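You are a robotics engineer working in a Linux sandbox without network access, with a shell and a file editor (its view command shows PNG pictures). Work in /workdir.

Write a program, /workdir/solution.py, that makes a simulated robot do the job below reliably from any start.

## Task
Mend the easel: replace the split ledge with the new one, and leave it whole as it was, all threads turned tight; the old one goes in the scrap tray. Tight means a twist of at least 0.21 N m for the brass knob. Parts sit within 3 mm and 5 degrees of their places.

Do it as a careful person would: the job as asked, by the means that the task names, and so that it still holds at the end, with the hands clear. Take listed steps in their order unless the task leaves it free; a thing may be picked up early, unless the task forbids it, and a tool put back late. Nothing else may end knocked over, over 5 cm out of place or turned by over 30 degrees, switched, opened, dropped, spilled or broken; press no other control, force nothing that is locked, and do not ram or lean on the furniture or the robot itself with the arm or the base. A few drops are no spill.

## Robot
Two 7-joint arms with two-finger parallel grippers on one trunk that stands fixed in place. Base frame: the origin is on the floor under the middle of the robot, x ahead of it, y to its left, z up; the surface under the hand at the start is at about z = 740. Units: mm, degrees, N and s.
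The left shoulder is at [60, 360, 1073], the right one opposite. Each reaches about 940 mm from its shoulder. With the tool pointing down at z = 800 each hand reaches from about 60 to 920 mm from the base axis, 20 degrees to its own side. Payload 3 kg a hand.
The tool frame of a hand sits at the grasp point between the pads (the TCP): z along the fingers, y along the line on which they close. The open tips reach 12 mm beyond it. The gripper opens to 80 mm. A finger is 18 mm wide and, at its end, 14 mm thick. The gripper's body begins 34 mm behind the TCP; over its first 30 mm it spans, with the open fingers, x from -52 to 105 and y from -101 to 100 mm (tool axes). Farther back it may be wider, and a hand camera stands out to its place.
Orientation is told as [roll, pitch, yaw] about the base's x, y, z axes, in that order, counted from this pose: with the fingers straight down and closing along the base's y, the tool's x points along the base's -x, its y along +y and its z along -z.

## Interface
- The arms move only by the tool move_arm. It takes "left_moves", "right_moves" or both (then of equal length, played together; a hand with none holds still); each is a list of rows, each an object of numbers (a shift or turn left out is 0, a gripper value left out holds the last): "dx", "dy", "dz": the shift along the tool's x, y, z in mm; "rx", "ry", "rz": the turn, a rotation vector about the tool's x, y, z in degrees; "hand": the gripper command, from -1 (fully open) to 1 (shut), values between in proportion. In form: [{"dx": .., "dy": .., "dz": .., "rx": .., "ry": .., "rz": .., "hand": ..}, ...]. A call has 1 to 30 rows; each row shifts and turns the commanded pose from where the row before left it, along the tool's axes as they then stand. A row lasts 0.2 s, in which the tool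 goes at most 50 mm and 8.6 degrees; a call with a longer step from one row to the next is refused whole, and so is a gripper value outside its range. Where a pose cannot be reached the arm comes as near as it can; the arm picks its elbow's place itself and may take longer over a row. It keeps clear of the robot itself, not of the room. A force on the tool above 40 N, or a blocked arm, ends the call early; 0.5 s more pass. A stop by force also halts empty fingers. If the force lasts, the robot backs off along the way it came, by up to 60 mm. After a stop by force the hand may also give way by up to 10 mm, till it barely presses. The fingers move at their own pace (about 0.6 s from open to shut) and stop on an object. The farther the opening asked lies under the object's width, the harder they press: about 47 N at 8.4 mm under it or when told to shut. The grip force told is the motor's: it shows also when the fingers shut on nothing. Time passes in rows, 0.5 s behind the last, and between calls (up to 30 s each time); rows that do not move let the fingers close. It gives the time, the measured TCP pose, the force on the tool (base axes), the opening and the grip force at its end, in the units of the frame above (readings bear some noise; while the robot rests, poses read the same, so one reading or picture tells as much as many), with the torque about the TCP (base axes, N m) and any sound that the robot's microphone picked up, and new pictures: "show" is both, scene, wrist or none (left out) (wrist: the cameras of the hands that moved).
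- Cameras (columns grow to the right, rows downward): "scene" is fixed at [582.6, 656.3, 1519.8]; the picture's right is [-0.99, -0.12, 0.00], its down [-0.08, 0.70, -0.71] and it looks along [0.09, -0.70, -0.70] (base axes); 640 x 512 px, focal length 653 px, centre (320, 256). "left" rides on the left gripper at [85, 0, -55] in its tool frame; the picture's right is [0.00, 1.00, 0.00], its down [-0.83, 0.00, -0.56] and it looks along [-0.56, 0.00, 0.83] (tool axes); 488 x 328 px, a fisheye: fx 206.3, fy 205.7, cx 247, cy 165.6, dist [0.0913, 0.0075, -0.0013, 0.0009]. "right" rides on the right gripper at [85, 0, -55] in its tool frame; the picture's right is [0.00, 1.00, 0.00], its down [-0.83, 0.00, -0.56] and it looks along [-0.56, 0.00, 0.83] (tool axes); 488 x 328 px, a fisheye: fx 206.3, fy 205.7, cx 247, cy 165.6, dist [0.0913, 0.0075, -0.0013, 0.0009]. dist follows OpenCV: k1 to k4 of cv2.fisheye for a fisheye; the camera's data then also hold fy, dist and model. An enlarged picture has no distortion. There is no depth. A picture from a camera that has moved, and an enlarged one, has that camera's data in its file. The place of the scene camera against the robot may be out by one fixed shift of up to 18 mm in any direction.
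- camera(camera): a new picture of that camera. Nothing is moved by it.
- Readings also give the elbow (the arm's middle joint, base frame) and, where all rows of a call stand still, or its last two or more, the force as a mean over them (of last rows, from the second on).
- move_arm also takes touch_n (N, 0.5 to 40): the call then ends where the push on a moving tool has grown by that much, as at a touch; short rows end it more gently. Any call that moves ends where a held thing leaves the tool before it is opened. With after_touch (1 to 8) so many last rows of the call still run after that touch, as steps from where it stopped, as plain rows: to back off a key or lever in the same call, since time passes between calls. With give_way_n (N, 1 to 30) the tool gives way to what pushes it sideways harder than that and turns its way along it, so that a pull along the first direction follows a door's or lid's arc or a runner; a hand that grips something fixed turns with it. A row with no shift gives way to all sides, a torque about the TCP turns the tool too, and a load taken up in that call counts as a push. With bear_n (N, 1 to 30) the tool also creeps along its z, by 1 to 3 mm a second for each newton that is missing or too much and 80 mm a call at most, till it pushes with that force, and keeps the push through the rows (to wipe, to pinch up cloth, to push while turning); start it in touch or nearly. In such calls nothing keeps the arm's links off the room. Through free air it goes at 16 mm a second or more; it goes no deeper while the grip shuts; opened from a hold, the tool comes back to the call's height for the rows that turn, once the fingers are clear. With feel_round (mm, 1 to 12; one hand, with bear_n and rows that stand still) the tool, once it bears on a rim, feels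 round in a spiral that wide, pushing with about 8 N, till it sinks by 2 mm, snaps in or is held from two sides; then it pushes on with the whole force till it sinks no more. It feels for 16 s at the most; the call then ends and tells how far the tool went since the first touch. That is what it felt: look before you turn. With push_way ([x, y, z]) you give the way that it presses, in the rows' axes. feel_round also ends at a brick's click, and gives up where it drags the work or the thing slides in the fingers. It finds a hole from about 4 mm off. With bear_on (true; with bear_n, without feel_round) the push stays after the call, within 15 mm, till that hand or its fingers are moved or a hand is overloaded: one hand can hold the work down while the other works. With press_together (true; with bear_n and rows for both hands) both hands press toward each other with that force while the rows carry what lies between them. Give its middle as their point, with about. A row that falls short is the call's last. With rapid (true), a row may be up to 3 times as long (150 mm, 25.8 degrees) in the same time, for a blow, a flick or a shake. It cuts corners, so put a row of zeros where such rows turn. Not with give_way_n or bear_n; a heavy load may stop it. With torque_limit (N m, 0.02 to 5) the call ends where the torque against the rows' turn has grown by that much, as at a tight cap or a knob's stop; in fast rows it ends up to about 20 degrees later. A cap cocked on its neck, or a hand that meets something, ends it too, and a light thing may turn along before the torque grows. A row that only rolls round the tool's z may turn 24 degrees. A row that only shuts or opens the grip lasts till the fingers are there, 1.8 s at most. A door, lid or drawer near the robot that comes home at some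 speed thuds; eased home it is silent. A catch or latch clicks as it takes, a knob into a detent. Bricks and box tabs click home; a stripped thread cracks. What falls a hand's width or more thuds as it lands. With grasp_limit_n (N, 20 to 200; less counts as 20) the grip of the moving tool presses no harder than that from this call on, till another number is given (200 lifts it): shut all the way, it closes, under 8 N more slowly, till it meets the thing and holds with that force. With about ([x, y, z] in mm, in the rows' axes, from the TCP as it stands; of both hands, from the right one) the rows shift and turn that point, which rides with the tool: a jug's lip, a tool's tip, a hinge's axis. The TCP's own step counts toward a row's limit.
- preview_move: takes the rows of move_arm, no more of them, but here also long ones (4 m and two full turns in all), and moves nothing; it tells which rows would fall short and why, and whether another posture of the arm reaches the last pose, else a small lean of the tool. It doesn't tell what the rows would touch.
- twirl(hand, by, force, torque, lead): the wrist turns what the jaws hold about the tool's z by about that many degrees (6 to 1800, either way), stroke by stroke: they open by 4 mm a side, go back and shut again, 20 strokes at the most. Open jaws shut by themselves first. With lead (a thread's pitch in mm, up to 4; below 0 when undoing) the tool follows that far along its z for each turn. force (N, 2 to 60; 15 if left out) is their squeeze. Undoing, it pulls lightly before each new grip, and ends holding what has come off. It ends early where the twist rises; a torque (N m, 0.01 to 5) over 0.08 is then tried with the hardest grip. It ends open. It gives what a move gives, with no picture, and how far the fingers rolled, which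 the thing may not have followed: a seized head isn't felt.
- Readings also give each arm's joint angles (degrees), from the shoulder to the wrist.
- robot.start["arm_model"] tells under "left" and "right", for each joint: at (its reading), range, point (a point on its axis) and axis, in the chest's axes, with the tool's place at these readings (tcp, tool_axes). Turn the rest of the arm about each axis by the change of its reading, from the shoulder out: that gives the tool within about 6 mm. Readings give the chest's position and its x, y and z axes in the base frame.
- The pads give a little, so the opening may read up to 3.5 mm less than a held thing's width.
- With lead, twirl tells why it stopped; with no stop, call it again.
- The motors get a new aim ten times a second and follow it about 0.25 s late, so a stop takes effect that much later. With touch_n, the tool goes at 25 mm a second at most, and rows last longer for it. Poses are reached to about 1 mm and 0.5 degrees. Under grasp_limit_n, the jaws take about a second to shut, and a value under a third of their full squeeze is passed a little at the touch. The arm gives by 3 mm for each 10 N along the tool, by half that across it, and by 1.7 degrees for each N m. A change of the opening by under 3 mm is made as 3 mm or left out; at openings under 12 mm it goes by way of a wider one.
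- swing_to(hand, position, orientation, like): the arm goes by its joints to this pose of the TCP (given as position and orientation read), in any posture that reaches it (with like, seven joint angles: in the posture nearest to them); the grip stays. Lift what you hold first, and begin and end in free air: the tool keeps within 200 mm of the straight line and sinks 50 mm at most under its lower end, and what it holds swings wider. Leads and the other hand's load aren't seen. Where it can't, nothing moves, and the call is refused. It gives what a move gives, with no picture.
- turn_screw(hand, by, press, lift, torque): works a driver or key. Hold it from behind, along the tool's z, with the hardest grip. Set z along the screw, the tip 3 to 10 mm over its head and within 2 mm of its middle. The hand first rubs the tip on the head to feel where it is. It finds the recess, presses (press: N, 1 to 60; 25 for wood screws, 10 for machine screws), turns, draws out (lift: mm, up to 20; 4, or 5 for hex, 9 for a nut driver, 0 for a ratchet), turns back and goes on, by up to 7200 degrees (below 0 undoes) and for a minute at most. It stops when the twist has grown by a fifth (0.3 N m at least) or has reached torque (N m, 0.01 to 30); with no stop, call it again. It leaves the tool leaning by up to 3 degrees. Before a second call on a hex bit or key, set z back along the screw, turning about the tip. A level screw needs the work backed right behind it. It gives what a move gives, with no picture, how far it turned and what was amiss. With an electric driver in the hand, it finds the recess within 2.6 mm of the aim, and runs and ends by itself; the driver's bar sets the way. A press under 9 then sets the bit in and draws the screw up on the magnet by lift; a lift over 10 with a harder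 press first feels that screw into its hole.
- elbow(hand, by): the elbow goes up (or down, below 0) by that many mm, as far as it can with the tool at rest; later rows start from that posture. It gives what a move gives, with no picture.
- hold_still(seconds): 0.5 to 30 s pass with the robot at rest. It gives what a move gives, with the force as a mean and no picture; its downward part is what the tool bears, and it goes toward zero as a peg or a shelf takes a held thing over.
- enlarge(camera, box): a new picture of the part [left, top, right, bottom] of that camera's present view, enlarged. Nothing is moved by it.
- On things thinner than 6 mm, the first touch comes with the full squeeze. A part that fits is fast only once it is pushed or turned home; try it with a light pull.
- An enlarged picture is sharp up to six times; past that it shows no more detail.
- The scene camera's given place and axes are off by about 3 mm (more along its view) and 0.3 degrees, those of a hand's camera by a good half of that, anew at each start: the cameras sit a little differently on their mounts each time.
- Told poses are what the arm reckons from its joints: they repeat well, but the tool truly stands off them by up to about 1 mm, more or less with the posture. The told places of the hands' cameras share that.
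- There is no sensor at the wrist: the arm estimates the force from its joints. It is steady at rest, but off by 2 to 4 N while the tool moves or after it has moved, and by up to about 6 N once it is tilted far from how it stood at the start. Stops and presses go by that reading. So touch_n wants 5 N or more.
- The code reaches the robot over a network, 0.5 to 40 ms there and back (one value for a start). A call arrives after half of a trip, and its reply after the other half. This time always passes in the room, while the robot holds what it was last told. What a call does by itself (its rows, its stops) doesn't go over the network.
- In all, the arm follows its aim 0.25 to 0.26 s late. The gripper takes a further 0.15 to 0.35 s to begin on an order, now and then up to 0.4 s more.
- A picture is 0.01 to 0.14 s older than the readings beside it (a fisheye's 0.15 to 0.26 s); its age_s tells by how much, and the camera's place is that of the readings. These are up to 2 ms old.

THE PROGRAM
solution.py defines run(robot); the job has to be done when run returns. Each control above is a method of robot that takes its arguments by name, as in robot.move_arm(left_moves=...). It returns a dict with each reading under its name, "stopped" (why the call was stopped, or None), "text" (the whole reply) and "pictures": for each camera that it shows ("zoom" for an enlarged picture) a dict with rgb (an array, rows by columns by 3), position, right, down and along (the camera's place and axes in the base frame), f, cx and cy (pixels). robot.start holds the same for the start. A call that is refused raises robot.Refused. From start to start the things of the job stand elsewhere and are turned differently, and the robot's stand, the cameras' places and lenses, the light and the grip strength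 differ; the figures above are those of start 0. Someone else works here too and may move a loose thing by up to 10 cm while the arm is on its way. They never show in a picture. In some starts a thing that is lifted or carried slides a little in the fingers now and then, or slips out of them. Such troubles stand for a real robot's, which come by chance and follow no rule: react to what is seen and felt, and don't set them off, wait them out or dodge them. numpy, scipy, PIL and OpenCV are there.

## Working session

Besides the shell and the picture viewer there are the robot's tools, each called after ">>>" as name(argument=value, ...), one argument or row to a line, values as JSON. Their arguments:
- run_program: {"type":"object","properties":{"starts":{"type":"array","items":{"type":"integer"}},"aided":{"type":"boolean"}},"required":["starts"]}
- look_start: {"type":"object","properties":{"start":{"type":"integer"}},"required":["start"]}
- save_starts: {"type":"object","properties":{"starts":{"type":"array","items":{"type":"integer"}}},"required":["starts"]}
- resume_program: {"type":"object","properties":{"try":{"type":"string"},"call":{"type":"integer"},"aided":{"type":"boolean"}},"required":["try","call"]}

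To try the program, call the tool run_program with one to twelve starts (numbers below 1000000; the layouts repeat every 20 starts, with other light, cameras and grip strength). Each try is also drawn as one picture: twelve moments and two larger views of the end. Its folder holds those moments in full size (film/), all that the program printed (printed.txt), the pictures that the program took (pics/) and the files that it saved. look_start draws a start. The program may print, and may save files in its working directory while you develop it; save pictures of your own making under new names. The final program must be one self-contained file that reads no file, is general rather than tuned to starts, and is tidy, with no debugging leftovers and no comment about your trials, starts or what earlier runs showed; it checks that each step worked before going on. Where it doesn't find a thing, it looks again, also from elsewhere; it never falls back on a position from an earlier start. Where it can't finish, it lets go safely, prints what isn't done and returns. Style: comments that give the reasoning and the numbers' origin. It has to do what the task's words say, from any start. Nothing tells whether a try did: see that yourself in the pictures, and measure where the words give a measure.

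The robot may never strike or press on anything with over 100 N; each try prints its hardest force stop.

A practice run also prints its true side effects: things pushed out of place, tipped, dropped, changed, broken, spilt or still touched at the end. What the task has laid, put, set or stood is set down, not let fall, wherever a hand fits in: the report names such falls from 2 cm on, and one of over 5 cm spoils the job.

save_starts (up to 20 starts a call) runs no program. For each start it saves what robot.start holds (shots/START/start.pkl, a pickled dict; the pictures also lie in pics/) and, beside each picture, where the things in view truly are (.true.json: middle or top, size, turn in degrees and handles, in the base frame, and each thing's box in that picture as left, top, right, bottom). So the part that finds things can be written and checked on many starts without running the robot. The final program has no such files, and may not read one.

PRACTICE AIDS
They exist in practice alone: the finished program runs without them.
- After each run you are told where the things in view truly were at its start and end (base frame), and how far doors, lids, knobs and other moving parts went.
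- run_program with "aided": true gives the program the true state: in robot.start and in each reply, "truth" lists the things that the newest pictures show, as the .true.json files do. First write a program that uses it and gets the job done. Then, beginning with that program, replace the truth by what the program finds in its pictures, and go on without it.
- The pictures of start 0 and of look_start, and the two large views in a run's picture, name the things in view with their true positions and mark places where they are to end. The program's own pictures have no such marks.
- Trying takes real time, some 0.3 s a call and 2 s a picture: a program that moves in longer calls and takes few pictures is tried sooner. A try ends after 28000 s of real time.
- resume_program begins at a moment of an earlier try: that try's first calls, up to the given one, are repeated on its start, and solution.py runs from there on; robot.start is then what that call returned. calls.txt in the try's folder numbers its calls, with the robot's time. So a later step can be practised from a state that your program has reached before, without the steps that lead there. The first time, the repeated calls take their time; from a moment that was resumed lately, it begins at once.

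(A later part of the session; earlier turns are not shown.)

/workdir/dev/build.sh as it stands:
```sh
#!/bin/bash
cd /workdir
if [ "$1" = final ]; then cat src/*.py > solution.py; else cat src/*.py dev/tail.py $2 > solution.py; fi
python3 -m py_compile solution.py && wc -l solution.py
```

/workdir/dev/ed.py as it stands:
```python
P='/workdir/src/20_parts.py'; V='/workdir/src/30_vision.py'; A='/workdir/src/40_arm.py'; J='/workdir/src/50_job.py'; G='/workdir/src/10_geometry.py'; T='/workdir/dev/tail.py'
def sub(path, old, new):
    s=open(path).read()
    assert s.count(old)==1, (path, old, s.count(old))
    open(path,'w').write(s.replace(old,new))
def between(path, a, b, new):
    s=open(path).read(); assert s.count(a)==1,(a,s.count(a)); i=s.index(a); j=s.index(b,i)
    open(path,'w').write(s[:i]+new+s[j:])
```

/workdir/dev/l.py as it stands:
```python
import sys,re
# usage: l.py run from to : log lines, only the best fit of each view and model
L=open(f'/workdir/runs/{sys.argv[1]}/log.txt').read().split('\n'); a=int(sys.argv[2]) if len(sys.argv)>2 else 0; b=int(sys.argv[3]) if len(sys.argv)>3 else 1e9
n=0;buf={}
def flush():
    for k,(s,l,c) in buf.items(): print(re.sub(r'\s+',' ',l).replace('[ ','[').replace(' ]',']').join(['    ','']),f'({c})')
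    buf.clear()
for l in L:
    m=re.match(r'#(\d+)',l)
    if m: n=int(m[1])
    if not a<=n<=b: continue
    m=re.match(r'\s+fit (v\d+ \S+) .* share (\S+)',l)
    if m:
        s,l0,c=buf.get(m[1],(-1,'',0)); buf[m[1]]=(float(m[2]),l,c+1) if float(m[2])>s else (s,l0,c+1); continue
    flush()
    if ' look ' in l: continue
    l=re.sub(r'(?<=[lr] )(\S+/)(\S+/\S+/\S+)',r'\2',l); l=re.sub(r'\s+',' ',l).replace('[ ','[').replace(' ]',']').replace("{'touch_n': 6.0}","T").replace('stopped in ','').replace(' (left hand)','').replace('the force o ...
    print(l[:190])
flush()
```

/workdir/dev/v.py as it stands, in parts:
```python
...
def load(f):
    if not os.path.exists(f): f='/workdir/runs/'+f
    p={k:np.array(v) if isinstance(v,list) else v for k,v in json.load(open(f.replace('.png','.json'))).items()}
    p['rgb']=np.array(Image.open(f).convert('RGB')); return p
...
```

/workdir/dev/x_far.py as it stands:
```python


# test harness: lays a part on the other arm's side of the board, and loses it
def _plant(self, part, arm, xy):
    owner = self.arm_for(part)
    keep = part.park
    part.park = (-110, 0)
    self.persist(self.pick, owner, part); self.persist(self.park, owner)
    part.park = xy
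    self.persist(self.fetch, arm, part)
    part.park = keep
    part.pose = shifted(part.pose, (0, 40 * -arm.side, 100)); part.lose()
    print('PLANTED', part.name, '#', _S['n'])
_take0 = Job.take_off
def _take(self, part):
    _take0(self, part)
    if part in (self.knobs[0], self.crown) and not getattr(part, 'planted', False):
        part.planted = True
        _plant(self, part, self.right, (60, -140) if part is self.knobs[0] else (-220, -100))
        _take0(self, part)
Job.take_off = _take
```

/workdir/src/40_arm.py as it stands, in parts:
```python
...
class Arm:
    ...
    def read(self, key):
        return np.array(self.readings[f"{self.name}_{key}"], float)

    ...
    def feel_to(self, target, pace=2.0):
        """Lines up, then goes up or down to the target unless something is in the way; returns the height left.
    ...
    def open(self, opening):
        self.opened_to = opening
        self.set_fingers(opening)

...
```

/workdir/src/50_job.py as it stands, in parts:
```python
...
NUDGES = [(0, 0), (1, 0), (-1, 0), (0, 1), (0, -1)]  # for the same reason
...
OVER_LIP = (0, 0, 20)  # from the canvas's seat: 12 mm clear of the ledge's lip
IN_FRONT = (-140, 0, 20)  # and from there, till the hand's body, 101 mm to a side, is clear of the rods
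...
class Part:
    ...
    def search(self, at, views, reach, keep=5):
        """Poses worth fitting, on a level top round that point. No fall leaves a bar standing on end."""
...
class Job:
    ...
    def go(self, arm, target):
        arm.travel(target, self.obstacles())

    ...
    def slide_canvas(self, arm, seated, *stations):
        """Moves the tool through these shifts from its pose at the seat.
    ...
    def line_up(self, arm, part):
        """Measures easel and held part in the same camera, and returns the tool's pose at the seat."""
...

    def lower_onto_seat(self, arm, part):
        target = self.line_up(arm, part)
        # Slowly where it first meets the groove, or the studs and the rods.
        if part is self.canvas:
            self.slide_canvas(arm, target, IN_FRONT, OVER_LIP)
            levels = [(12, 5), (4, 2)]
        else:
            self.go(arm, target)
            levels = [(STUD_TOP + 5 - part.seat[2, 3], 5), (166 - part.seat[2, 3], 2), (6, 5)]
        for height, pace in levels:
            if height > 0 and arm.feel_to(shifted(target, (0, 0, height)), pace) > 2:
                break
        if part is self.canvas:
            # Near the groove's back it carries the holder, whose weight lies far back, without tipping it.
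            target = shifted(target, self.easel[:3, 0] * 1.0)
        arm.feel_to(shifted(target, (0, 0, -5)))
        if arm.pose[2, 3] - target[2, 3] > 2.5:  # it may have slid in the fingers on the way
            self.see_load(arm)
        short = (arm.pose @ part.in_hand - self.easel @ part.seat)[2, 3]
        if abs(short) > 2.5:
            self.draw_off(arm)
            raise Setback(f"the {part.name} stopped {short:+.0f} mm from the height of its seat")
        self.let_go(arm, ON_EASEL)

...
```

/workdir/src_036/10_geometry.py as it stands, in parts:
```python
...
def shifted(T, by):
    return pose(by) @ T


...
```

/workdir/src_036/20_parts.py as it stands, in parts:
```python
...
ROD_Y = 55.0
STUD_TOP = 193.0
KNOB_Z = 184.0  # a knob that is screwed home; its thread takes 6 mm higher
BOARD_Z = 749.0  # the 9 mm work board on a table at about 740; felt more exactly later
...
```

>>> run_program(
  starts=[5,11],
)

```text
start 5: the program ran to its end; ended at 1304 s after 834 calls; force stops 0; side effects: none; picture: runs/037_start5/film.png
truly, at the start (base frame, mm): new ledge middle [564.0, 201.0, 760.0], turned 45.0 degrees; little canvas middle [453.0, -15.0, 844.0], turned -90.0 degrees; canvas holder middle [461.0, -15.0, 892.0], turned -90.0 degrees; crown bar middle [472.0, -15.0, 927.0], turned -90.0 degrees; brass knob middle [472.0, 40.0, 945.0], turned -90.0 degrees; brass knob middle [472.0, -70.0, 945.0], turned -90.0 degrees; split ledge middle [461.0, -15.0, 796.0], turned -90.0 degrees; easel scrap top [367.0, -250.0, 753.0], turned -90.0 degrees
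truly, at the end (base frame, mm): new ledge middle [460.0, -18.0, 796.0], turned -91.0 degrees; little canvas middle [452.0, -18.0, 844.0], turned -91.0 degrees; canvas holder middle [459.0, -17.0, 892.0], turned -91.0 degrees; crown bar middle [470.0, -18.0, 927.0], turned -91.0 degrees; brass knob middle [471.0, 38.0, 945.0], turned -41.0 degrees; brass knob middle [469.0, -72.0, 945.0], turned 154.0 degrees; split ledge middle [370.0, -250.0, 764.0], turned -90.0 degrees; easel scrap top [367.0, -251.0, 753.0], turned -90.0 degrees; scrap tray middle [367.0, -251.0, 763.0], turned -90.0 degrees; easel foot middle [465.0, -17.0, 845.0], turned -91.0 degrees; shirt tray middle [722.0, 505.0, 785.0], turned -90.0 degrees; yellow shirt middle [724.0, 509.0, 776.0], its own corners (two of the hem, then the upper outer ends) [[619.0, 494.0, 746.0], [708.0, 469.0, 746.0], [793.0, 448.0, 752.0], [653.0, 565.0, 745.0]], the middle of its top edge [825.0, 559.0, 752.0], 21% lying open; repair job board middle [427.0, -16.0, 744.0], turned -90.0 degrees; leaflet middle [792.0, -89.0, 873.0], turned -101.0 degrees
rec new ledge 1 0.7 loo [91, 217, 11] [-0.0, 0.0, 1.0] #33
twist -0.08(24) 0.15(24) 0.26(8) 0.30(8)
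twist 0.17(24) 0.21(9) 0.34(8)
The easel is mended, and the split ledge lies in the scrap tray.
real 1807 cpu 87 calls 834 offs [0.3, 0.4, 0.9, 0.2]

start 11: the program ran to its end; ended at 1352 s after 852 calls; force stops 0; side effects: none; picture: runs/037_start11/film.png
truly, at the start (base frame, mm): new ledge middle [741.0, 216.0, 760.0], turned 23.0 degrees; little canvas middle [703.0, 35.0, 844.0], turned -90.0 degrees; canvas holder middle [711.0, 35.0, 892.0], turned -90.0 degrees; crown bar middle [722.0, 35.0, 927.0], turned -90.0 degrees; brass knob middle [722.0, 90.0, 945.0], turned -90.0 degrees; brass knob middle [722.0, -20.0, 945.0], turned -90.0 degrees; split ledge middle [711.0, 35.0, 796.0], turned -90.0 degrees; easel scrap top [617.0, -200.0, 753.0], turned -90.0 degrees; scrap tray middle [617.0, -200.0, 763.0], turned -90.0 degrees
truly, at the end (base frame, mm): new ledge middle [717.0, 32.0, 796.0], turned -91.0 degrees; little canvas middle [710.0, 33.0, 844.0], turned -90.0 degrees; canvas holder middle [717.0, 33.0, 892.0], turned -91.0 degrees; crown bar middle [728.0, 31.0, 927.0], turned -91.0 degrees; brass knob middle [728.0, 87.0, 945.0], turned -59.0 degrees; brass knob middle [727.0, -23.0, 945.0], turned 138.0 degrees; split ledge middle [623.0, -201.0, 764.0], turned -89.0 degrees; easel scrap top [618.0, -200.0, 753.0], turned -90.0 degrees; scrap tray middle [618.0, -200.0, 763.0], turned -90.0 degrees; easel foot middle [723.0, 32.0, 845.0], turned -91.0 degrees; shirt tray middle [972.0, 555.0, 785.0], turned -90.0 degrees; yellow shirt middle [974.0, 559.0, 776.0], its own corners (two of the hem, then the upper outer ends) [[869.0, 544.0, 746.0], [958.0, 519.0, 746.0], [1043.0, 498.0, 752.0], [903.0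, 615.0, 745.0]], the middle of its top edge [1075.0, 609.0, 752.0], 21% lying open; repair job board middle [678.0, 35.0, 744.0], turned -90.0 degrees; leaflet middle [1002.0, -6.0, 873.0], turned -78.0 degrees
rec new ledge 1 0.6 loo [21, 182, 12] [0.0, 0.0, 1.0] #34
Trying again: the crown bar stopped +20 mm from the height of its seat.
twist 0.04(24) 0.20(24) 0.29(8) 0.36(8)
twist 0.00(24) 0.23(24) 0.32(8)
The easel is mended, and the split ledge lies in the scrap tray.
real 1854 cpu 101 calls 852 offs [0.6, 0.3, 0.8, 0.1]
```

```bash
cd /workdir && python3 dev/l.py 037_start11 0 2000 > /tmp/l.txt; a=$(grep -n "== take_off canvas$" /tmp/l.txt | head -1 | cut -d: -f1); sed -n "$a,+32p" /tmp/l.txt | cut -c1-150; echo ...; a=$(grep -n "== put_on canvas$" /tmp/l.txt | head -1 | cut -d: -f1); sed -n "$((a+14)),+28p" /tmp/l.txt | cut -c1-150;  echo ...; a=$(grep -n "== put_on crown" /tmp/l.txt | head -1 | cut -d: -f1); sed -n "$((a+14)),+48p" /tmp/l.txt | cut -c1-150
```

```text
== take_off canvas
#284 490s l go/travel/move [561.9 363.9 978.5] [-9.4 -0.5 -89.6] F[-0.2 -1.5 2.7] Tz 0.07 w66.2 g0.0 q7 -89 
#285 494s l go/travel/move [705.4 39.5 1004.5] [0. 0.3 -88.9] F[-1.1 -1.8 1.] Tz 0.02 w66.2 g0.0 q7 -54 
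     fit v286 EASEL [726.24 32.61 750.3] [0. 0. 1.07] share 0.61 moved [-0.45 -0.83 0.] (3)
#287 498s l reach_round/open/set_fingers [705.3 39.9 1004.5] [0. 0.3 -88.9] F[-1.3 -1.5 1.] Tz 0.02 w34.2 g0.0 q7 -54 
#288 499s l go/travel/move [706.7 40.6 928.2] [0.1 -0.1 -88.9] F[-1.9 -0.2 0.4] Tz 0.11 w34.2 g0.2 q7 -53 
#289 502s l reach_round/feel_to/move T [706.6 39.6 878.6] [-0.2 -0.3 -88.9] F[-1.6 -2.1 1.7] Tz 0.27 w34.2 g0.1 q7 -53 
#290 504s l reach_round/feel_to/move T [706.4 40.5 870.3] [0.2 0. -88.9] F[-1.7 -0.8 1.1] Tz 0.1 w34.2 g0.0 q7 -52 
     fit v291 CANVAS [706.84 34.24 799.29] [0. 0. 0.86] share 0.92 moved [0.1 2. -1.01] (3)
 ends v291 CANVAS 0.55
#292 505s l pick/reach_round/move T [706.8 41.7 870.3] [-0.1 0.4 -89.4] F[-1.6 -1.1 1.3] Tz 0.17 w34.2 g0.0 q7 -53 
#293 506s l pick/clasp/set_fingers [706.8 41.7 870.4] [-0.1 0.4 -89.4] F[-1.6 -1.3 1.3] Tz 0.18 w15.5 g43.2 q7 -53 
#294 508s l slide_canvas/feel_to/move T [706.5 41.7 890.] [-0.1 0.4 -89.4] F[-0.6 -1. -0.1] Tz 0.01 w15.5 g42.6 q7 -53 
#295 515s l slide_canvas/feel_to/move T [567.2 40.3 890.6] [-0.1 0.4 -89.3] F[-0.4 -1.1 -0.3] Tz -0.03 w15.5 g43.1 q7 -46 
== park left
#296 516s l go/travel/move [563.7 40.8 889.3] [-0.3 -0.3 -89.4] F[0.2 -0.4 0.2] Tz 0.03 w15.5 g43.0 q7 -47 
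== see_load left
     fit v297 CANVAS [564.07 32.67 817.86] [-0.68 0.3 0.6] share 0.83 moved [0.66 -0.3 -1.38] (1)
 ends v297 CANVAS 0.63
 ends v297 CANVAS 0.63
 in hand [0.7 0.66 1.53] [0. -0.38 0.]
#298 520s l set_down/feel_to/move T [563.7 40.9 829.2] [0.1 0.6 -89.7] F[-2.2 0.5 2.3] Tz 0.19 w15.5 g42.7 q7 -42 
#299 522s l set_down/feel_to/move T [562.2 40.8 820.] [0.4 0.3 -89.7] F[-1.4 0. 2.4] Tz 0.25 w15.5 g43.3 q7 -42 STOP row 8: touch; the commanded pose 
#300 523s l set_down/feel_to/move T [563.7 41.4 820.1] [-0.3 0.4 -89.7] F[-1.9 -0.1 1.9] Tz 0.09 w15.5 g43.0 q7 -42 STOP row 4: touch; the commanded p
#301 524s l set_down/feel_to/move T [563.1 40.6 820.1] [-0.3 0.3 -89.7] F[-1.9 0.1 1.9] Tz 0.03 w15.5 g43.2 q7 -42 STOP row 4: touch; the commanded po
#302 525s l let_go/open/set_fingers [563.1 40.6 820.1] [-0.3 0.3 -89.7] F[-1.8 -0.2 1.8] Tz 0.03 w33.5 g0.1 q7 -42 
#303 527s l withdraw/rise/move [562.3 40.4 872.7] [-0.3 0.3 -89.7] F[-0.9 0. 0.8] Tz 0.18 w33.5 g0.0 q7 -45 
== scrap split ledge
#304 528s l go/travel/move [561.9 40.8 930.7] [-0.1 0.3 -89.6] F[-0.3 -0.9 1.5] Tz 0.12 w33.5 g0.1 q7 -48 
#305 531s l go/travel/move [761.4 334.7 931.2] [0. -0.2 -89.7] F[-1.1 -1. -0.4] Tz 0.24 w33.5 g0.0 q7 -80 
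#306 532s l go/travel/move [761.5 335. 890.3] [0.3 0.2 -89.6] F[0.4 -1.8 0.6] Tz -0.03 w33.5 g0.0 q7 -79 
== calibrate right
#307 534s r go/travel/move [760.4 -265. 930.1] [0. 0. 89.5] F[0.2 1.3 -1.1] Tz -0.02 w79.9 g0.2 q7 -66 el[323.8 -414. 1258.2] 
...
#386 676s l go/travel/move [566.5 38.4 888.5] [0.1 0. -88.8] F[-3.2 -1.4 2.2] Tz 0.1 w15.5 g43.0 q7 -47 
     fit v387 EASEL [726.66 35.12 750.3] [0. 0. 1.14] share 0.47 moved [0.39 2.06 0.] (3)
     fit v387 RODS [727.23 34.96 750.3] [0. 0. 0.54] share 0.66 moved [0.57 -0.16 0.] (1)
== see_load left
     fit v388 CANVAS [568.05 30.19 818.49] [-0.17 -0.1 1.2] share 0.77 moved [1.25 0.09 -0.08] (1)
 ends v388 CANVAS 0.58
 ends v388 CANVAS 0.58
 in hand [-0.03 1.25 0.04] [-0. -0.17 -0.]
#389 680s l slide_canvas/feel_to/move T [566.4 41.1 890.1] [0.1 0. -89.3] F[-1.7 -2.3 0.9] Tz 0.08 w15.5 g43.1 q7 -48 
#390 687s l slide_canvas/feel_to/move T [704.9 42.5 890.1] [0. 0. -89.8] F[-2.1 -1.6 0.9] Tz 0.11 w15.5 g43.5 q7 -55 
#391 688s l slide_canvas/feel_to/move T [705. 42.5 890.2] [0. 0. -89.8] F[-2. -1.5 0.7] Tz 0.11 w15.5 g42.7 q7 -55 
#392 689s l lower_onto_seat/feel_to/move T [707. 42.8 882.4] [-0.3 0.4 -89.3] F[-1.5 -1.1 1.4] Tz 0.21 w15.5 g43.0 q7 -55 
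#393 691s l lower_onto_seat/feel_to/move T [706.5 42.3 874.6] [0. 0. -89.8] F[-2.2 -1.4 1.1] Tz 0.23 w15.5 g42.9 q7 -55 
#394 693s l lower_onto_seat/feel_to/move T [707.1 42.5 869.1] [0.4 0.2 -89.3] F[-2.2 -1. 3.4] Tz 0.11 w15.5 g43.0 q7 -54 STOP row 7: touch; the comman
#395 694s l lower_onto_seat/feel_to/move T [707.6 42.6 869.2] [0. 0.2 -89.3] F[-2.8 -0.6 2.2] Tz 0.2 w15.5 g43.3 q7 -55 STOP row 4: touch; the command
#396 696s l let_go/open/set_fingers [707.6 42.6 869.2] [0. 0.2 -89.3] F[-2.6 -0.8 2.5] Tz 0.19 w33.5 g0.1 q7 -55 
#397 697s l withdraw/rise/move [707.6 42.2 928.4] [0. 0.2 -89.3] F[-2. -1.5 1.1] Tz 0.11 w33.5 g0.0 q7 -56 
== check_seat left canvas
#398 698s l go/travel/move [697.8 35.3 1015.1] [0. 0.2 -89.3] F[0.4 -1.2 3.4] Tz 0.02 w33.5 g0.0 q7 -56 
     fit v399 EASEL [727.7 30.48 750.3] [0. 0. 0.63] share 0.48 moved [-0.53 -0.49 0.] (3)
     fit v399 CANVAS [708.53 30.28 800.3] [0. 0. 0.95] share 0.78 moved [0.32 0.02 0.] (1)
 off 0.325247051937396
== put_on canvas holder
#400 705s l go/travel/move [564.9 363.7 976.] [0. -0.2 -89.5] F[-1.3 -0.1 1.] Tz 0.04 w33.5 g0.2 q7 -90 
#401 706s l go/travel/move [563.6 362.8 839.6] [-0.2 -0.2 -89.9] F[-0.6 0.4 1.5] Tz 0.22 w33.5 g0.0 q7 -86 
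     fit v402 HOLDER [571.96 363.72 752.15] [-0.06 8.68 0.25] share 0.91 moved [-0.04 0.16 0.7] (3)
 ends v402 HOLDER 0.85
#403 708s l reach_round/open/set_fingers [563.5 362.9 839.7] [-0.2 -0.2 -89.9] F[-0.4 0.4 1.2] Tz 0.22 w65.5 g0.1 q7 -86 
#404 709s l go/travel/move [563.6 364.5 819.2] [-8.7 0. -89.9] F[-0.2 -0.3 4.] Tz 0.14 w65.5 g0.0 q7 -86 
...
#439 768s l go/travel/move [576.2 158.5 931.2] [-0.3 -0.1 -89.3] F[-1.8 0.9 1.] Tz 0.11 w23.0 g43.0 q7 -64 
#440 769s l go/travel/move [626.6 30.8 930.4] [0.4 0. -88.8] F[-1.9 0.3 0.8] Tz 0.02 w23.0 g42.9 q7 -51 
#441 770s l go/travel/move [627. 31.6 979.4] [-0.3 0. -88.8] F[-2.2 -0.6 -0.1] Tz 0.18 w23.0 g43.1 q7 -53 
     fit v442 EASEL [727.45 34.18 750.3] [0. 0. 1.15] share 0.28 moved [0.81 0.77 0.] (3)
     fit v442 RODS [727.42 33.97 750.3] [0. 0. 2.38] share 0.32 moved [-0.03 -0.21 0.] (1)
== see_load left
     fit v443 CROWN [628.03 31.11 965.64] [0.02 0.3 1.2] share 0.86 moved [1.1 -0.08 -0.21] (1)
 ends v443 CROWN 0.82
 ends v443 CROWN 0.82
 in hand [-0.51 1.1 0.26] [-0. 0.03 -0.]
#444 776s l go/travel/move [667.2 33.2 977.7] [-0.3 0. -88.8] F[-1. 0.7 2.4] Tz 0.24 w23.0 g43.0 q7 -54 
#445 776s l go/travel/move [666.4 32.6 978.6] [-0.3 0. -88.8] F[0. 1.2 2.3] Tz 0.2 w23.0 g43.4 q7 -54 
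#446 778s l go/travel/move [726.3 35.1 978.3] [0.4 -0.1 -88.8] F[-1.6 0.9 0.8] Tz -0.01 w23.0 g43.3 q7 -57 
#447 779s l lower_onto_seat/feel_to/move T [726.4 33.7 962.2] [-0.3 0. -88.8] F[-0.8 -0.7 2.4] Tz 0.04 w23.0 g42.5 q7 -57 
#448 781s l lower_onto_seat/feel_to/move T [726.2 35.5 955.9] [0.5 -0.2 -89.3] F[-1.2 -2.2 2.6] Tz 0.09 w23.0 g42.9 q7 -57 STOP row 5: touch; the comm
#449 782s l lower_onto_seat/feel_to/move T [726.8 34.6 955.5] [-0.2 -0.1 -88.8] F[-1.3 -1.8 3.] Tz 0.04 w23.0 g43.4 q7 -57 STOP row 3: touch; the comm
#450 783s l lower_onto_seat/feel_to/move T [726.4 33.7 956.] [-0.2 0. -88.8] F[-0.1 -0.8 3.1] Tz -0.01 w23.0 g43.4 q7 -57 STOP row 5: touch; the comma
#451 785s l lower_onto_seat/feel_to/move T [726.1 34.9 955.6] [0.4 -0.1 -89.] F[-0.7 -1.4 2.5] Tz 0.01 w23.0 g43.2 q7 -57 STOP row 5: touch; the comma
== see_load left
     fit v452 CROWN [727.33 34.48 942.26] [-0.41 -0.4 1.] share 0.83 moved [0.03 0.09 0.41] (1)
 ends v452 CROWN 0.88
 ends v452 CROWN 0.88
 in hand [-0.35 1.13 -0.15] [-0. -0.31 -0.]
#453 786s l draw_off/feel_to/move T [725.6 35.7 962.9] [0.1 0.4 -89.] F[-1.4 -0.8 0.7] Tz 0.11 w23.0 g43.5 q7 -57 
!! put_on Setback('the crown bar stopped +20 mm from the height of its seat')
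#454 787s l withdraw/rise/move [725.8 35.7 977.4] [0.1 0.3 -89.] F[-2. 0. 2.1] Tz -0.04 w23.0 g43.1 q7 -57 
== put_on crown bar
#455 789s l go/travel/move [667.2 32.9 978.4] [0.1 0. -88.5] F[-2.2 -0.6 2.4] Tz -0.04 w23.0 g42.4 q7 -54 
#456 790s l go/travel/move [666.4 33.9 977.1] [0. 0. -89.] F[-1.7 -0.7 1.] Tz 0.05 w23.0 g42.9 q7 -54 
#457 791s l go/travel/move [627.9 32.4 977.4] [0. 0. -88.9] F[-0.5 -0.1 0.4] Tz 0.03 w23.0 g42.9 q7 -53 
     fit v458 EASEL [727.62 34.14 750.3] [0. 0. 1.1] share 0.34 moved [0.17 -0.04 0.] (3)
     fit v458 RODS [726.35 34.11 750.3] [0. 0. 0.85] share 0.41 moved [-1.28 -0.03 0.] (1)
== see_load left
     fit v459 CROWN [629.21 31.73 963.84] [-0.41 -0. 1.1] share 0.87 moved [0.17 -0.27 -0.22] (1)
 ends v459 CROWN 0.88
 ends v459 CROWN 0.88
 in hand [-0.59 1.29 0.06] [-0. -0.41 -0.]
#460 796s l go/travel/move [666.2 33.1 977.2] [0. 0. -89.] F[-2.7 -1.3 2.6] Tz 0.08 w23.0 g42.8 q7 -54 
#461 797s l go/travel/move [667.1 33.8 978.3] [-0.3 0.4 -89.] F[-3. -0.7 2.3] Tz 0.08 w23.0 g42.8 q7 -54 
#462 798s l go/travel/move [724.7 34.4 978.4] [0.2 0.7 -89.] F[-1.6 -1.2 1.3] Tz 0.0 w23.0 g43.4 q7 -57 
#463 800s l lower_onto_seat/feel_to/move T [725.2 34.5 962.9] [0.1 0. -89.5] F[-2.4 0. 2.] Tz 0.16 w23.0 g43.3 q7 -57 
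#464 802s l lower_onto_seat/feel_to/move T [724.8 34.2 941.4] [0.1 0.5 -89.] F[-1. -3. 1.6] Tz 0.2 w23.0 g42.6 q7 -56 
#465 804s l lower_onto_seat/feel_to/move T [725.1 34.5 934.8] [0.2 0.1 -89.1] F[-0.8 -1.7 2.] Tz 0.22 w23.0 g42.8 q7 -57 STOP row 8: touch; the comman
#466 806s l lower_onto_seat/feel_to/move T [725.2 34.5 934.8] [0.1 0.1 -89.1] F[-1.3 -1.6 1.8] Tz 0.09 w23.0 g42.8 q7 -57 STOP row 4: touch; the comma
#467 807s l let_go/open/set_fingers [725.2 34.5 934.7] [0.1 0.1 -89.1] F[-1.5 -1. 1.6] Tz 0.08 w42.1 g0.1 q7 -57 
#468 808s l withdraw/rise/move [725.2 34.9 967.9] [0.1 0.1 -89.1] F[-0.9 -1.1 1.4] Tz 0.08 w42.1 g0.0 q7 -57 
== check_seat left crown bar
#469 809s l go/travel/move [696.4 33. 1015.9] [0.1 0.1 -89.1] F[-0.1 -0.2 0.7] Tz 0.03 w42.1 g0.1 q7 -56 
     fit v470 EASEL [726.55 33.15 750.3] [0. 0. 0.98] share 0.69 moved [0.2 -0.96 0.] (1)
```

```bash
cd /workdir && for d in runs/02[1-9]* runs/03*; do grep -H "Trying again" $d/printed.txt | grep -v "slipped" | sed 's/runs\///; s/\/printed.txt:Trying again//' | cut -c1-110; done | uniq -c | grep -v "^ *[0-9]* 029\|^ *[0-9]* 03[0-4]"; echo; python3 - <<'EOF'
import re,glob,numpy as np
for name in ('new ledge','canvas holder','crown bar'):
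    sh=[]
    for f in sorted(glob.glob('/workdir/runs/02[7-9]*/log.txt')+glob.glob('/workdir/runs/03*/log.txt')):
        L=open(f).read().split('\n'); cur=None
        for i,l in enumerate(L):
            if l.startswith('== put_on'): cur=l[10:].strip()
            if l.startswith('== screw'): cur=None
            if cur==name and 'RODS' in l and 'fit' in l:
                n=re.search(r'v\d+',l).group(0)
                e=[float(re.search(r'share ([\d.]+)',x).group(1)) for x in L[i-4:i] if n+' EASEL' in x]
                sh.append((max(e),float(re.search(r'share ([\d.]+)',l).group(1))))
    sh=np.array(sh); print(name,len(sh),np.percentile(sh,[0,5,25,50,75],axis=0).round(2).T)
EOF
```

```text
      1 021_start10: the left arm stopped: stopped in row 3 (left hand): the held thing left the tool; the commanded p
      1 021_start15: the canvas holder stopped +33 mm from the height of its seat.
      1 021_start18: the new ledge sat badly in the fingers.
      1 021_start2: the right knob was no longer where it had been seen.
      2 024_start11: the split ledge met something on its way down.
      1 024_start11: the left knob missed its stud.
      1 024_start12: the split ledge met something on its way down.
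      2 024_start13: the split ledge met something on its way down.
      1 024_start13: the right knob missed its stud.
      3 024_start16: the split ledge met something on its way down.
      1 024_start16: the right arm stopped: stopped in row 5 (right hand): the arm was blocked (forearm on something o
      2 024_start17: the split ledge met something on its way down.
      1 024_start6: the left knob was no longer where it had been seen.
      1 024_start9: the split ledge met something on its way down.
      1 027_start20: the left knob was no longer where it had been seen.
      1 027_start24: something was in the way to the crown bar.
      1 027_start24: the left arm fell short of its aim.
      1 027_start28: the new ledge stopped +54 mm from the height of its seat.
      1 027_start33: the crown bar was no longer where it had been seen.
      1 027_start34: the left knob was no longer where it had been seen.
      1 035_start114: the canvas holder stopped +7 mm from the height of its seat.
      1 035_start114: the canvas holder stopped +4 mm from the height of its seat.
      1 035_start117: the right knob was no longer where it had been seen.
      4 036_start108: the hand had no room at the left knob.
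      4 036_start114: the left arm fell short of its aim.
      1 036_start119: the new ledge sat badly in the fingers.
      1 036_start14: the new ledge sat badly in the fingers.
      1 036_start24: the new ledge sat badly in the fingers.
      1 037_start11: the crown bar stopped +20 mm from the height of its seat.

new ledge 45 [[0.47 0.53 0.6  0.64 0.68]
 [0.51 0.54 0.61 0.66 0.69]]
canvas holder 35 [[0.39 0.42 0.51 0.53 0.57]
 [0.41 0.49 0.56 0.6  0.66]]
crown bar 40 [[0.28 0.31 0.4  0.46 0.49]
 [0.11 0.33 0.41 0.44 0.49]]
```

```bash
cd /workdir/dev && cat > e23.py <<'EOF'
from ed import *
between(J, """    def lower_onto_seat(self, arm, part):
""", """        arm.feel_to(shifted(target, (0, 0, -5)))
""", '''    def into_groove(self, arm, target):
        """Takes the canvas to just above the groove's floor; returns the pose to end at."""
        self.slide_canvas(arm, target, IN_FRONT, OVER_LIP)
        arm.feel_to(shifted(target, (0, 0, 4)))
        # Near the groove's back it carries the holder, whose weight lies far back, without tipping it.
        return shifted(target, self.easel[:3, 0] * 1.0)

    def onto_rods(self, arm, seated):
        """Takes a bar to just above its seat, slowly past the ends of studs and rods; returns the pose to end at."""
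        self.go(arm, seated)
        seat = arm.load.seat[2, 3]
        for nudge in NUDGES:
            target = shifted(seated, (*nudge, 0))
            arm.feel_to(shifted(target, (0, 0, STUD_TOP + 5 - seat)), pace=5)
            if arm.feel_to(shifted(target, (0, 0, max(ROD_TOP - 5 - seat, 14)))) < 2:
                arm.feel_to(shifted(target, (0, 0, 6)), pace=5)
                break
        return target

    def lower_onto_seat(self, arm, part):
        target = self.line_up(arm, part)
        target = self.into_groove(arm, target) if part is self.canvas else self.onto_rods(arm, target)
''')
sub(P, "STUD_TOP = 193.0\n", "ROD_TOP, STUD_TOP = 171.0, 193.0\n")
EOF
python3 e23.py && awk 'length>120' ../src/*.py; cd .. && dev/build.sh dev dev/x_far.py
```

```text
1830 solution.py
```

>>> run_program(
  starts=[7,17],
  aided=true,
)

```text
start 7: the program ran to its end; ended at 2153 s after 1259 calls; force stops 0; side effects: none; picture: runs/038_start7/film.png
truly, at the start (base frame, mm): new ledge middle [578.0, 267.0, 760.0], turned 139.0 degrees; little canvas middle [503.0, 35.0, 844.0], turned -90.0 degrees; canvas holder middle [511.0, 35.0, 892.0], turned -90.0 degrees; crown bar middle [522.0, 35.0, 927.0], turned -90.0 degrees; brass knob middle [522.0, 90.0, 945.0], turned -90.0 degrees; brass knob middle [522.0, -20.0, 945.0], turned -90.0 degrees; split ledge middle [511.0, 35.0, 796.0], turned -90.0 degrees; easel scrap top [417.0, -200.0, 753.0], turned -90.0 degrees
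truly, at the end (base frame, mm): new ledge middle [505.0, 33.0, 796.0], turned -94.0 degrees; little canvas middle [497.0, 34.0, 844.0], turned -94.0 degrees; canvas holder middle [504.0, 33.0, 892.0], turned -94.0 degrees; crown bar middle [515.0, 31.0, 927.0], turned -94.0 degrees; brass knob middle [519.0, 87.0, 945.0], turned 83.0 degrees; brass knob middle [511.0, -23.0, 945.0], turned 106.0 degrees; split ledge middle [420.0, -200.0, 764.0], turned -90.0 degrees; easel scrap top [417.0, -200.0, 753.0], turned -90.0 degrees; scrap tray middle [417.0, -200.0, 763.0], turned -90.0 degrees; easel foot middle [510.0, 32.0, 845.0], turned -94.0 degrees; shirt tray middle [772.0, 555.0, 785.0], turned -90.0 degrees; yellow shirt middle [774.0, 559.0, 776.0], its own corners (two of the hem, then the upper outer ends) [[669.0, 544.0, 746.0], [758.0, 519.0, 746.0], [843.0, 498.0, 752.0], [703.0, 615.0, 745.0]], the middle of its top edge [875.0, 609.0, 752.0], 21% lying open; repair job board middle [477.0, 35.0, 744.0], turned -90.0 degrees; leaflet middle [829.0, 75.0, 873.0], turned -94.0 degrees
rec new ledge 1 0.64 loo [55, 233, 11] [-0.0, -0.0, 1.0] #33
PLANTED left knob # 188
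rec left knob 7 0.91 loo [72, -128, 12] [0.0, 0.0, 1.0] #240
Trying again: the right arm stopped: stopped in row 8 (right hand): the arm was blocked (forearm on something outside); the commanded pose is now the measured one.
Trying again: the right arm stopped: stopped in row 3 (right hand): the arm was blocked (forearm on something outside); the commanded pose is now the measured one.
Trying again: the right arm stopped: stopped in row 29 (right hand): the arm was blocked (forearm on something outside); the commanded pose is now the measured one.
Trying again: the left knob met something on its way down.
PLANTED crown bar # 515
rec crown bar 5 0.73 loo [27, -268, 5] [0.0, -0.0, 1.0] #547
Trying again: the crown bar lay on the other arm's side.
Trying again: the right arm stopped: stopped in row 5 (right hand): the arm was blocked (forearm on something outside); the commanded pose is now the measured one.
twist 0.03(24) -0.01(24) 0.14(24) 0.41(8) 0.37(8)
twist 0.03(24) -0.08(24) 0.07(24) 0.29(8) 0.38(8)
The easel is mended, and the split ledge lies in the scrap tray.
real 1977 cpu 295 calls 1259 offs [inf, 0.4, 0.7, 1.6, 0.3]

start 17: the program ran to its end; ended at 997 s after 520 calls; force stops 0; side effects: easel crown is still touched; picture: runs/038_start17/film.png
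truly, at the start (base frame, mm): new ledge middle [612.0, 240.0, 760.0], turned 62.0 degrees; little canvas middle [602.0, 35.0, 844.0], turned -90.0 degrees; canvas holder middle [611.0, 35.0, 892.0], turned -90.0 degrees; crown bar middle [622.0, 35.0, 927.0], turned -90.0 degrees; brass knob middle [622.0, 90.0, 945.0], turned -90.0 degrees; brass knob middle [622.0, -20.0, 945.0], turned -90.0 degrees; split ledge middle [611.0, 35.0, 796.0], turned -90.0 degrees; easel scrap top [517.0, -200.0, 753.0], turned -90.0 degrees; scrap tray middle [517.0, -200.0, 763.0], turned -90.0 degrees
truly, at the end (base frame, mm): new ledge middle [611.0, 240.0, 760.0], turned 62.0 degrees; little canvas middle [602.0, 34.0, 844.0], turned -90.0 degrees; canvas holder middle [611.0, 35.0, 892.0], turned -90.0 degrees; crown bar middle [543.0, 107.0, 953.0], turned -90.0 degrees; brass knob middle [632.0, 415.0, 761.0], turned -153.0 degrees; brass knob middle [553.0, 415.0, 761.0], turned -6.0 degrees; split ledge middle [611.0, 35.0, 796.0], turned -90.0 degrees; easel scrap top [517.0, -200.0, 753.0], turned -90.0 degrees; easel foot middle [617.0, 36.0, 845.0], turned -90.0 degrees; repair job board middle [577.0, 35.0, 744.0], turned -90.0 degrees; shirt tray middle [872.0, 555.0, 785.0], turned -90.0 degrees; yellow shirt middle [874.0, 559.0, 776.0], its own corners (two of the hem, then the upper outer ends) [[768.0, 544.0, 746.0], [857.0, 519.0, 746.0], [943.0, 498.0, 752.0], [803.0, 615.0, 745.0]], the middle of its top edge [975.0, 610.0, 752.0], 21% lying open; scrap tray middle [517.0, -200.0, 763.0], turned -90.0 degrees; leaflet middle [916.0, -1.0, 873.0], turned -75.0 degrees
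rec new ledge 1 0.64 loo [-11, 205, 12] [-0.0, -0.0, 1.0] #33
PLANTED left knob # 188
rec left knob 7 0.78 loo [78, -122, 11] [0.0, 0.0, 1.0] #247
Trying again: the right arm stopped: stopped in row 10 (right hand): the arm was blocked (forearm on something outside); the commanded pose is now the measured one.
Trying again: the left knob met something on its way down.
Trying again: the crown bar slipped out of the fingers.
rec crown bar 1 0.83 loo [-140, 146, 5] [0.0, 0.0, 1.0] #454
Stopped, as there is no room to lay down the crown bar. Not done: take off the crown bar; take off the canvas holder; take off the canvas; lay the split ledge in the scrap tray; put on the new ledge; put on the canvas; put on the canvas holder; put on the crown bar; screw the left knob tight; screw the right knob tight; take the hand clear.
real 1083 cpu 354 calls 520 offs [inf]
```

```bash
cd /workdir && for r in 038_start7 038_start17; do echo == $r; python3 dev/l.py $r 0 2000 | grep -B4 "STOP.*blocked" | grep "^#" | cut -c1-175; done; cat dev/shelf4.py | head -40; python3 dev/l.py 038_start17 0 2000 | tail -42 | grep -v "fit\|ends" | cut -c1-160
```

```text
== 038_start7
#252 511s r reach_round/open/set_fingers [598.9 -85.4 836.5] [0.2 -0.2 -0.6] F[-0.2 1.3 0.3] Tz 0.1 w45.7 g0.0 q7 20 el[246.1 -226.9 1305.9] 
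#253 512s r go/travel/move [600. -84.8 811.8] [-0.3 0.2 -0.6] F[-0.8 1.8 0.8] Tz 0.17 w45.7 g0.1 q7 20 el[257. -220. 1292.9] 
#254 514s r reach_round/feel_to/move T [603. -81.6 794.9] [0.9 -1. -0.7] F[-3.6 -0.1 0.4] Tz 0.01 w45.7 g0.1 q7 18 el[263.1 -213.2 1283.1] STOP row 8 (right hand): the arm was
#269 538s r reach_round/open/set_fingers [598.7 -85.8 923.5] [0. 0.2 89.5] F[0.2 1.4 -0.7] Tz 0.01 w45.7 g0.0 q7 -65 el[218.9 -262. 1341.] 
#270 539s r go/travel/move [598.6 -85.9 928.] [0. 0.2 89.5] F[-1.4 2.4 -1.9] Tz -0.12 w45.7 g0.0 q7 -65 el[217. -264.1 1342.9] 
#271 540s r go/travel/move [600.2 -85.5 926.9] [0. 0.2 89.5] F[-1.3 1.7 -0.1] Tz -0.02 w45.7 g0.1 q7 -65 el[218. -263.1 1341.9] 
#272 546s r reach_round/feel_to/move T [600.8 -84.3 790.6] [-0.1 -0.5 89.5] F[-2.3 2.4 1.] Tz 0.09 w45.7 g0.0 q7 -68 el[272.9 -228. 1282.8] ['the right forearm leant on someth
#273 548s r reach_round/feel_to/move T [604.4 -82.9 792.] [-0.7 -0.8 89.4] F[-2.9 1.1 0.] Tz 0.01 w45.7 g0.1 q7 -68 el[274.2 -228.2 1281.9] STOP row 3 (right hand): the arm wa
#287 569s r reach_round/open/set_fingers [599.9 -85.7 910.8] [-0.2 -0.3 134.3] F[0.7 -1.3 0.9] Tz -0.03 w45.7 g0.0 q7 -109 el[228. -267.9 1336.9] 
#288 570s r go/travel/move [599.8 -85.6 909.9] [0.1 0.1 134.3] F[-0.1 0.8 0.9] Tz 0.01 w45.7 g0.0 q7 -108 el[229.1 -267. 1337.] 
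#289 576s r reach_round/feel_to/move T [604.7 -83.6 787.6] [-0.8 0.3 134.6] F[-2.4 1.3 0.2] Tz -0.12 w45.7 g0.0 q7 -110 el[280.9 -239.1 1280.2] STOP row 29 (right hand): the a
#651 1295s r withdraw/rise/move [495.1 24.2 991.3] [0. -0.2 89.3] F[-0.4 1.7 -0.9] Tz -0.02 w29.2 g44.3 q7 -58 el[128.8 -228.2 1364.1] 
#652 1297s r go/travel/move [449.7 -107.8 990.8] [-0.1 -0.1 89.8] F[-0.7 0.4 -0.5] Tz 0.04 w29.2 g43.5 q7 -47 el[122. -386.1 1393.] 
#653 1298s r go/travel/move [448.9 -107.7 964.2] [-0.1 -0.1 89.8] F[-2.1 0.2 -0.3] Tz 0.01 w29.2 g43.4 q7 -49 el[126. -364. 1393.] 
#654 1300s r go/travel/move [417.6 -194.2 963.] [0.1 -0.2 90.1] F[-2.3 1. -0.8] Tz 0.15 w29.2 g44.1 q7 -48 el[90. -452.2 1384.8] STOP row 5 (right hand): the arm was blocked (
== 038_start17
#258 515s r reach_round/open/set_fingers [700.5 -86.4 835.9] [0.2 -0.1 -0.4] F[0.2 -1.2 -2.] Tz -0.1 w45.7 g0.2 q7 28 el[320.8 -272.8 1248.9] 
#259 516s r go/travel/move [700.7 -85.9 812.] [0.2 0. -0.4] F[-0.7 -1.3 -3.1] Tz -0.03 w45.7 g0.0 q7 28 el[328. -269.9 1236.1] 
#260 518s r reach_round/feel_to/move T [705.1 -84. 787.5] [0.3 -1. -1.1] F[-1.4 -1.2 -2.4] Tz -0.05 w45.7 g0.1 q7 29 el[336. -264.8 1220.] STOP row 10 (right hand): the arm wa
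from shelf2 import *
for q in ([-102.7, 8.6, 109.5, 164.9, -25.3, 19.3, -48.7],[-91.4, 17.3, 93.5, 162.8, -45.8, 24.7, -34.5],[-92.1, 15.2, 94.9, 163.2, -43.0, 23.4, -36.5],[-99.8, 15.9, 103.8, 163.6, -41.8, 25.4, -37.5],[-109.4, 17.2, 114.6, 164.2, -39.0, 27.8, -39.8]):
    P,A,R=fk(q);print(clear(q,(522,35)),P[3],P[4],P[5],P[7],A[3])
print(m['range'])
for s in range(20):
    d=pickle.load(open(f'/workdir/shots/{s}/start.pkl','rb')); print(s,ES[s],d['right_joint angles'],d['right_elbow'])
== see_load left
 in hand [0.79 -0.6 0.45] [0. -0.15 -0.]
#485 894s l set_down/feel_to/move T [472. 35.9 771.] [0.1 0.3 -90.4] F[-0.2 0.2 1.] Tz 0.11 w23.0 g45.1 q7 -26 
#486 897s l set_down/feel_to/move T [472. 34.6 762.9] [0.2 0.1 -90.] F[-0.3 -0.5 0.3] Tz 0.05 w23.0 g45.5 q7 -24 STOP row 8: touch; the commanded pose now li 
#487 898s l set_down/feel_to/move T [471.3 35.3 762.7] [0. 0.2 -90.] F[-0.3 0.1 0.9] Tz -0.08 w23.0 g45.3 q7 -25 STOP row 4: touch; the commanded pose now li 
#488 899s l let_go/open/set_fingers [471.3 35.3 762.7] [0. 0.2 -90.] F[0.1 -0.4 0.] Tz -0.07 w41.9 g0.1 q7 -25 
#489 901s l withdraw/rise/move [471.8 35.8 891.7] [0. 0.1 -90.] F[-1.4 0.1 -0.6] Tz -0.33 w41.9 g0.0 q7 -38 
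#490 902s l go/travel/move [471.9 35.2 937.2] [0. 0.1 -90.] F[-1. -0.2 -1.4] Tz -0.2 w41.9 g0.1 q7 -44 
#491 906s l go/travel/move [662.2 335.2 937.4] [-0.2 0. -90.2] F[0. -0.5 -0.1] Tz -0.17 w41.9 g0.0 q7 -77 
#492 907s l go/travel/move [662.7 334.8 889.1] [-0.1 0. -90.2] F[-0.4 -0.7 0.4] Tz 0.06 w41.9 g0.1 q7 -75 
#493 908s r go/travel/move [660.4 -264.7 937.2] [0. 0. 89.7] F[-0.8 -0.1 -1.8] Tz -0.07 w45.7 g0.0 q7 -78 el[242. -347.7 1343.9] 
#494 911s r go/travel/move [470. 36.7 937.1] [-0.1 0.2 90.] F[0.9 -1.7 0.8] Tz -0.09 w45.7 g0.1 q7 -40 el[191. -273. 1359.] 
#495 912s r go/travel/move [471.2 35.4 891.1] [0. -0.2 89.9] F[-1.2 -3.2 0.6] Tz -0.05 w45.7 g0.0 q7 -38 el[214.1 -264. 1344.] 
#497 914s r reach_round/open/set_fingers [471.1 35.4 891.1] [0. -0.3 89.9] F[-1.2 -3.2 0.6] Tz -0.05 w41.8 g0.1 q7 -38 el[214.1 -264. 1344.] 
#498 915s r go/travel/move [471.4 37.2 892.2] [0.6 -0.7 90.4] F[-1.4 -1.5 -0.8] Tz -0.13 w41.8 g0.2 q7 -40 el[215.1 -264. 1344.] 
#499 921s r reach_round/feel_to/move T [471.9 36.2 769.7] [0.1 -0.7 90.4] F[-0.3 -0.4 -0.6] Tz -0.01 w41.8 g0.0 q7 -34 el[271.1 -227.9 1285.] 
#500 922s r reach_round/feel_to/move T [471.3 36.4 761.4] [0.1 -1.1 90.1] F[0.4 -0.5 0.] Tz 0.0 w41.8 g0.1 q7 -33 el[274.1 -226.1 1280.1] 
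#502 924s r pick/reach_round/move T [471.6 36.7 763.1] [0.4 -0.7 90.1] F[-0.3 -0.1 -0.7] Tz -0.17 w41.8 g0.0 q7 -34 el[274.1 -226.1 1280.1] 
#503 925s r pick/clasp/set_fingers [471.4 36.6 763.] [0.4 -0.7 90.1] F[0.6 0.9 -2.2] Tz -0.11 w23.0 g44.8 q7 -34 el[274.1 -226.1 1280.1] 
#504 927s r withdraw/rise/move [471.6 36.4 893.] [0.4 -0.7 90.1] F[2.7 -1.6 -3.5] Tz -0.11 w23.0 g45.0 q7 -39 el[214.7 -264.9 1343.9] 
== park right
#505 954s r go/travel/move [471.2 36.5 907.8] [0.4 -0.7 90.1] F[-0.8 -0.3 -4.] Tz -0.05 w23.0 g45.2 q7 -40 el[208.1 -268.9 1350.1] 
#506 955s r go/travel/move [491.7 7.1 908.9] [0.4 -0.7 90.1] F[0.8 -0.3 -4.] Tz -0.18 w23.0 g45.0 q7 -44 el[208.9 -278.1 1352.] 
#507 956s r go/travel/move [491.5 7.7 933.7] [0.2 -0.3 90.1] F[-0.8 -0.8 -1.8] Tz -0.05 w23.0 g44.9 q7 -44 el[196.1 -283. 1360.] 
#508 957s r go/travel/move [541.7 -64.6 932.8] [-0.3 0. 90.1] F[2.1 -3.2 -2.9] Tz -0.13 w23.0 g45.3 q7 -54 el[202.9 -301.2 1360.9] 
#509 958s r go/travel/move [541. -63.3 965.] [0.2 -0.1 90.1] F[0.1 -2. -4.7] Tz -0.14 w23.0 g45.2 q7 -55 el[188.1 -304.1 1368.] 
#511 961s r go/travel/move [541.5 107.1 963.4] [0.2 0. 90.2] F[-0.7 -2.9 -1.7] Tz -0.02 w23.0 g44.9 q7 -38 el[246.9 -238.1 1311.9] 
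#513 962s r go/travel/move [541.6 108. 964.6] [0.1 -0.1 89.7] F[-0.5 -1.2 -2.6] Tz -0.03 w23.0 g44.9 q7 -38 el[246.9 -238.1 1311.9] 
!! park GiveUp('there is no room to lay down the crown bar')
== park right
#515 994s r go/travel/move [541.1 -65. 964.1] [-0.2 0.2 89.9] F[-0.5 0.7 -2.6] Tz -0.15 w23.0 g45.2 q7 -54 el[187.1 -305.2 1369.] 
#517 996s r go/travel/move [540.9 108.4 964.2] [-0.2 0.2 89.9] F[-0.4 -2.4 -1.8] Tz -0.05 w23.0 g45.0 q7 -38 el[247.1 -238. 1312.] 
#519 996s r go/travel/move [542.2 108.2 964.3] [0.3 -0.3 90.4] F[-1. -1.5 -1.8] Tz -0.1 w23.0 g45.1 q7 -39 el[248. -238.9 1311.2] 
!! park GiveUp('there is no room to lay down the crown bar')
```

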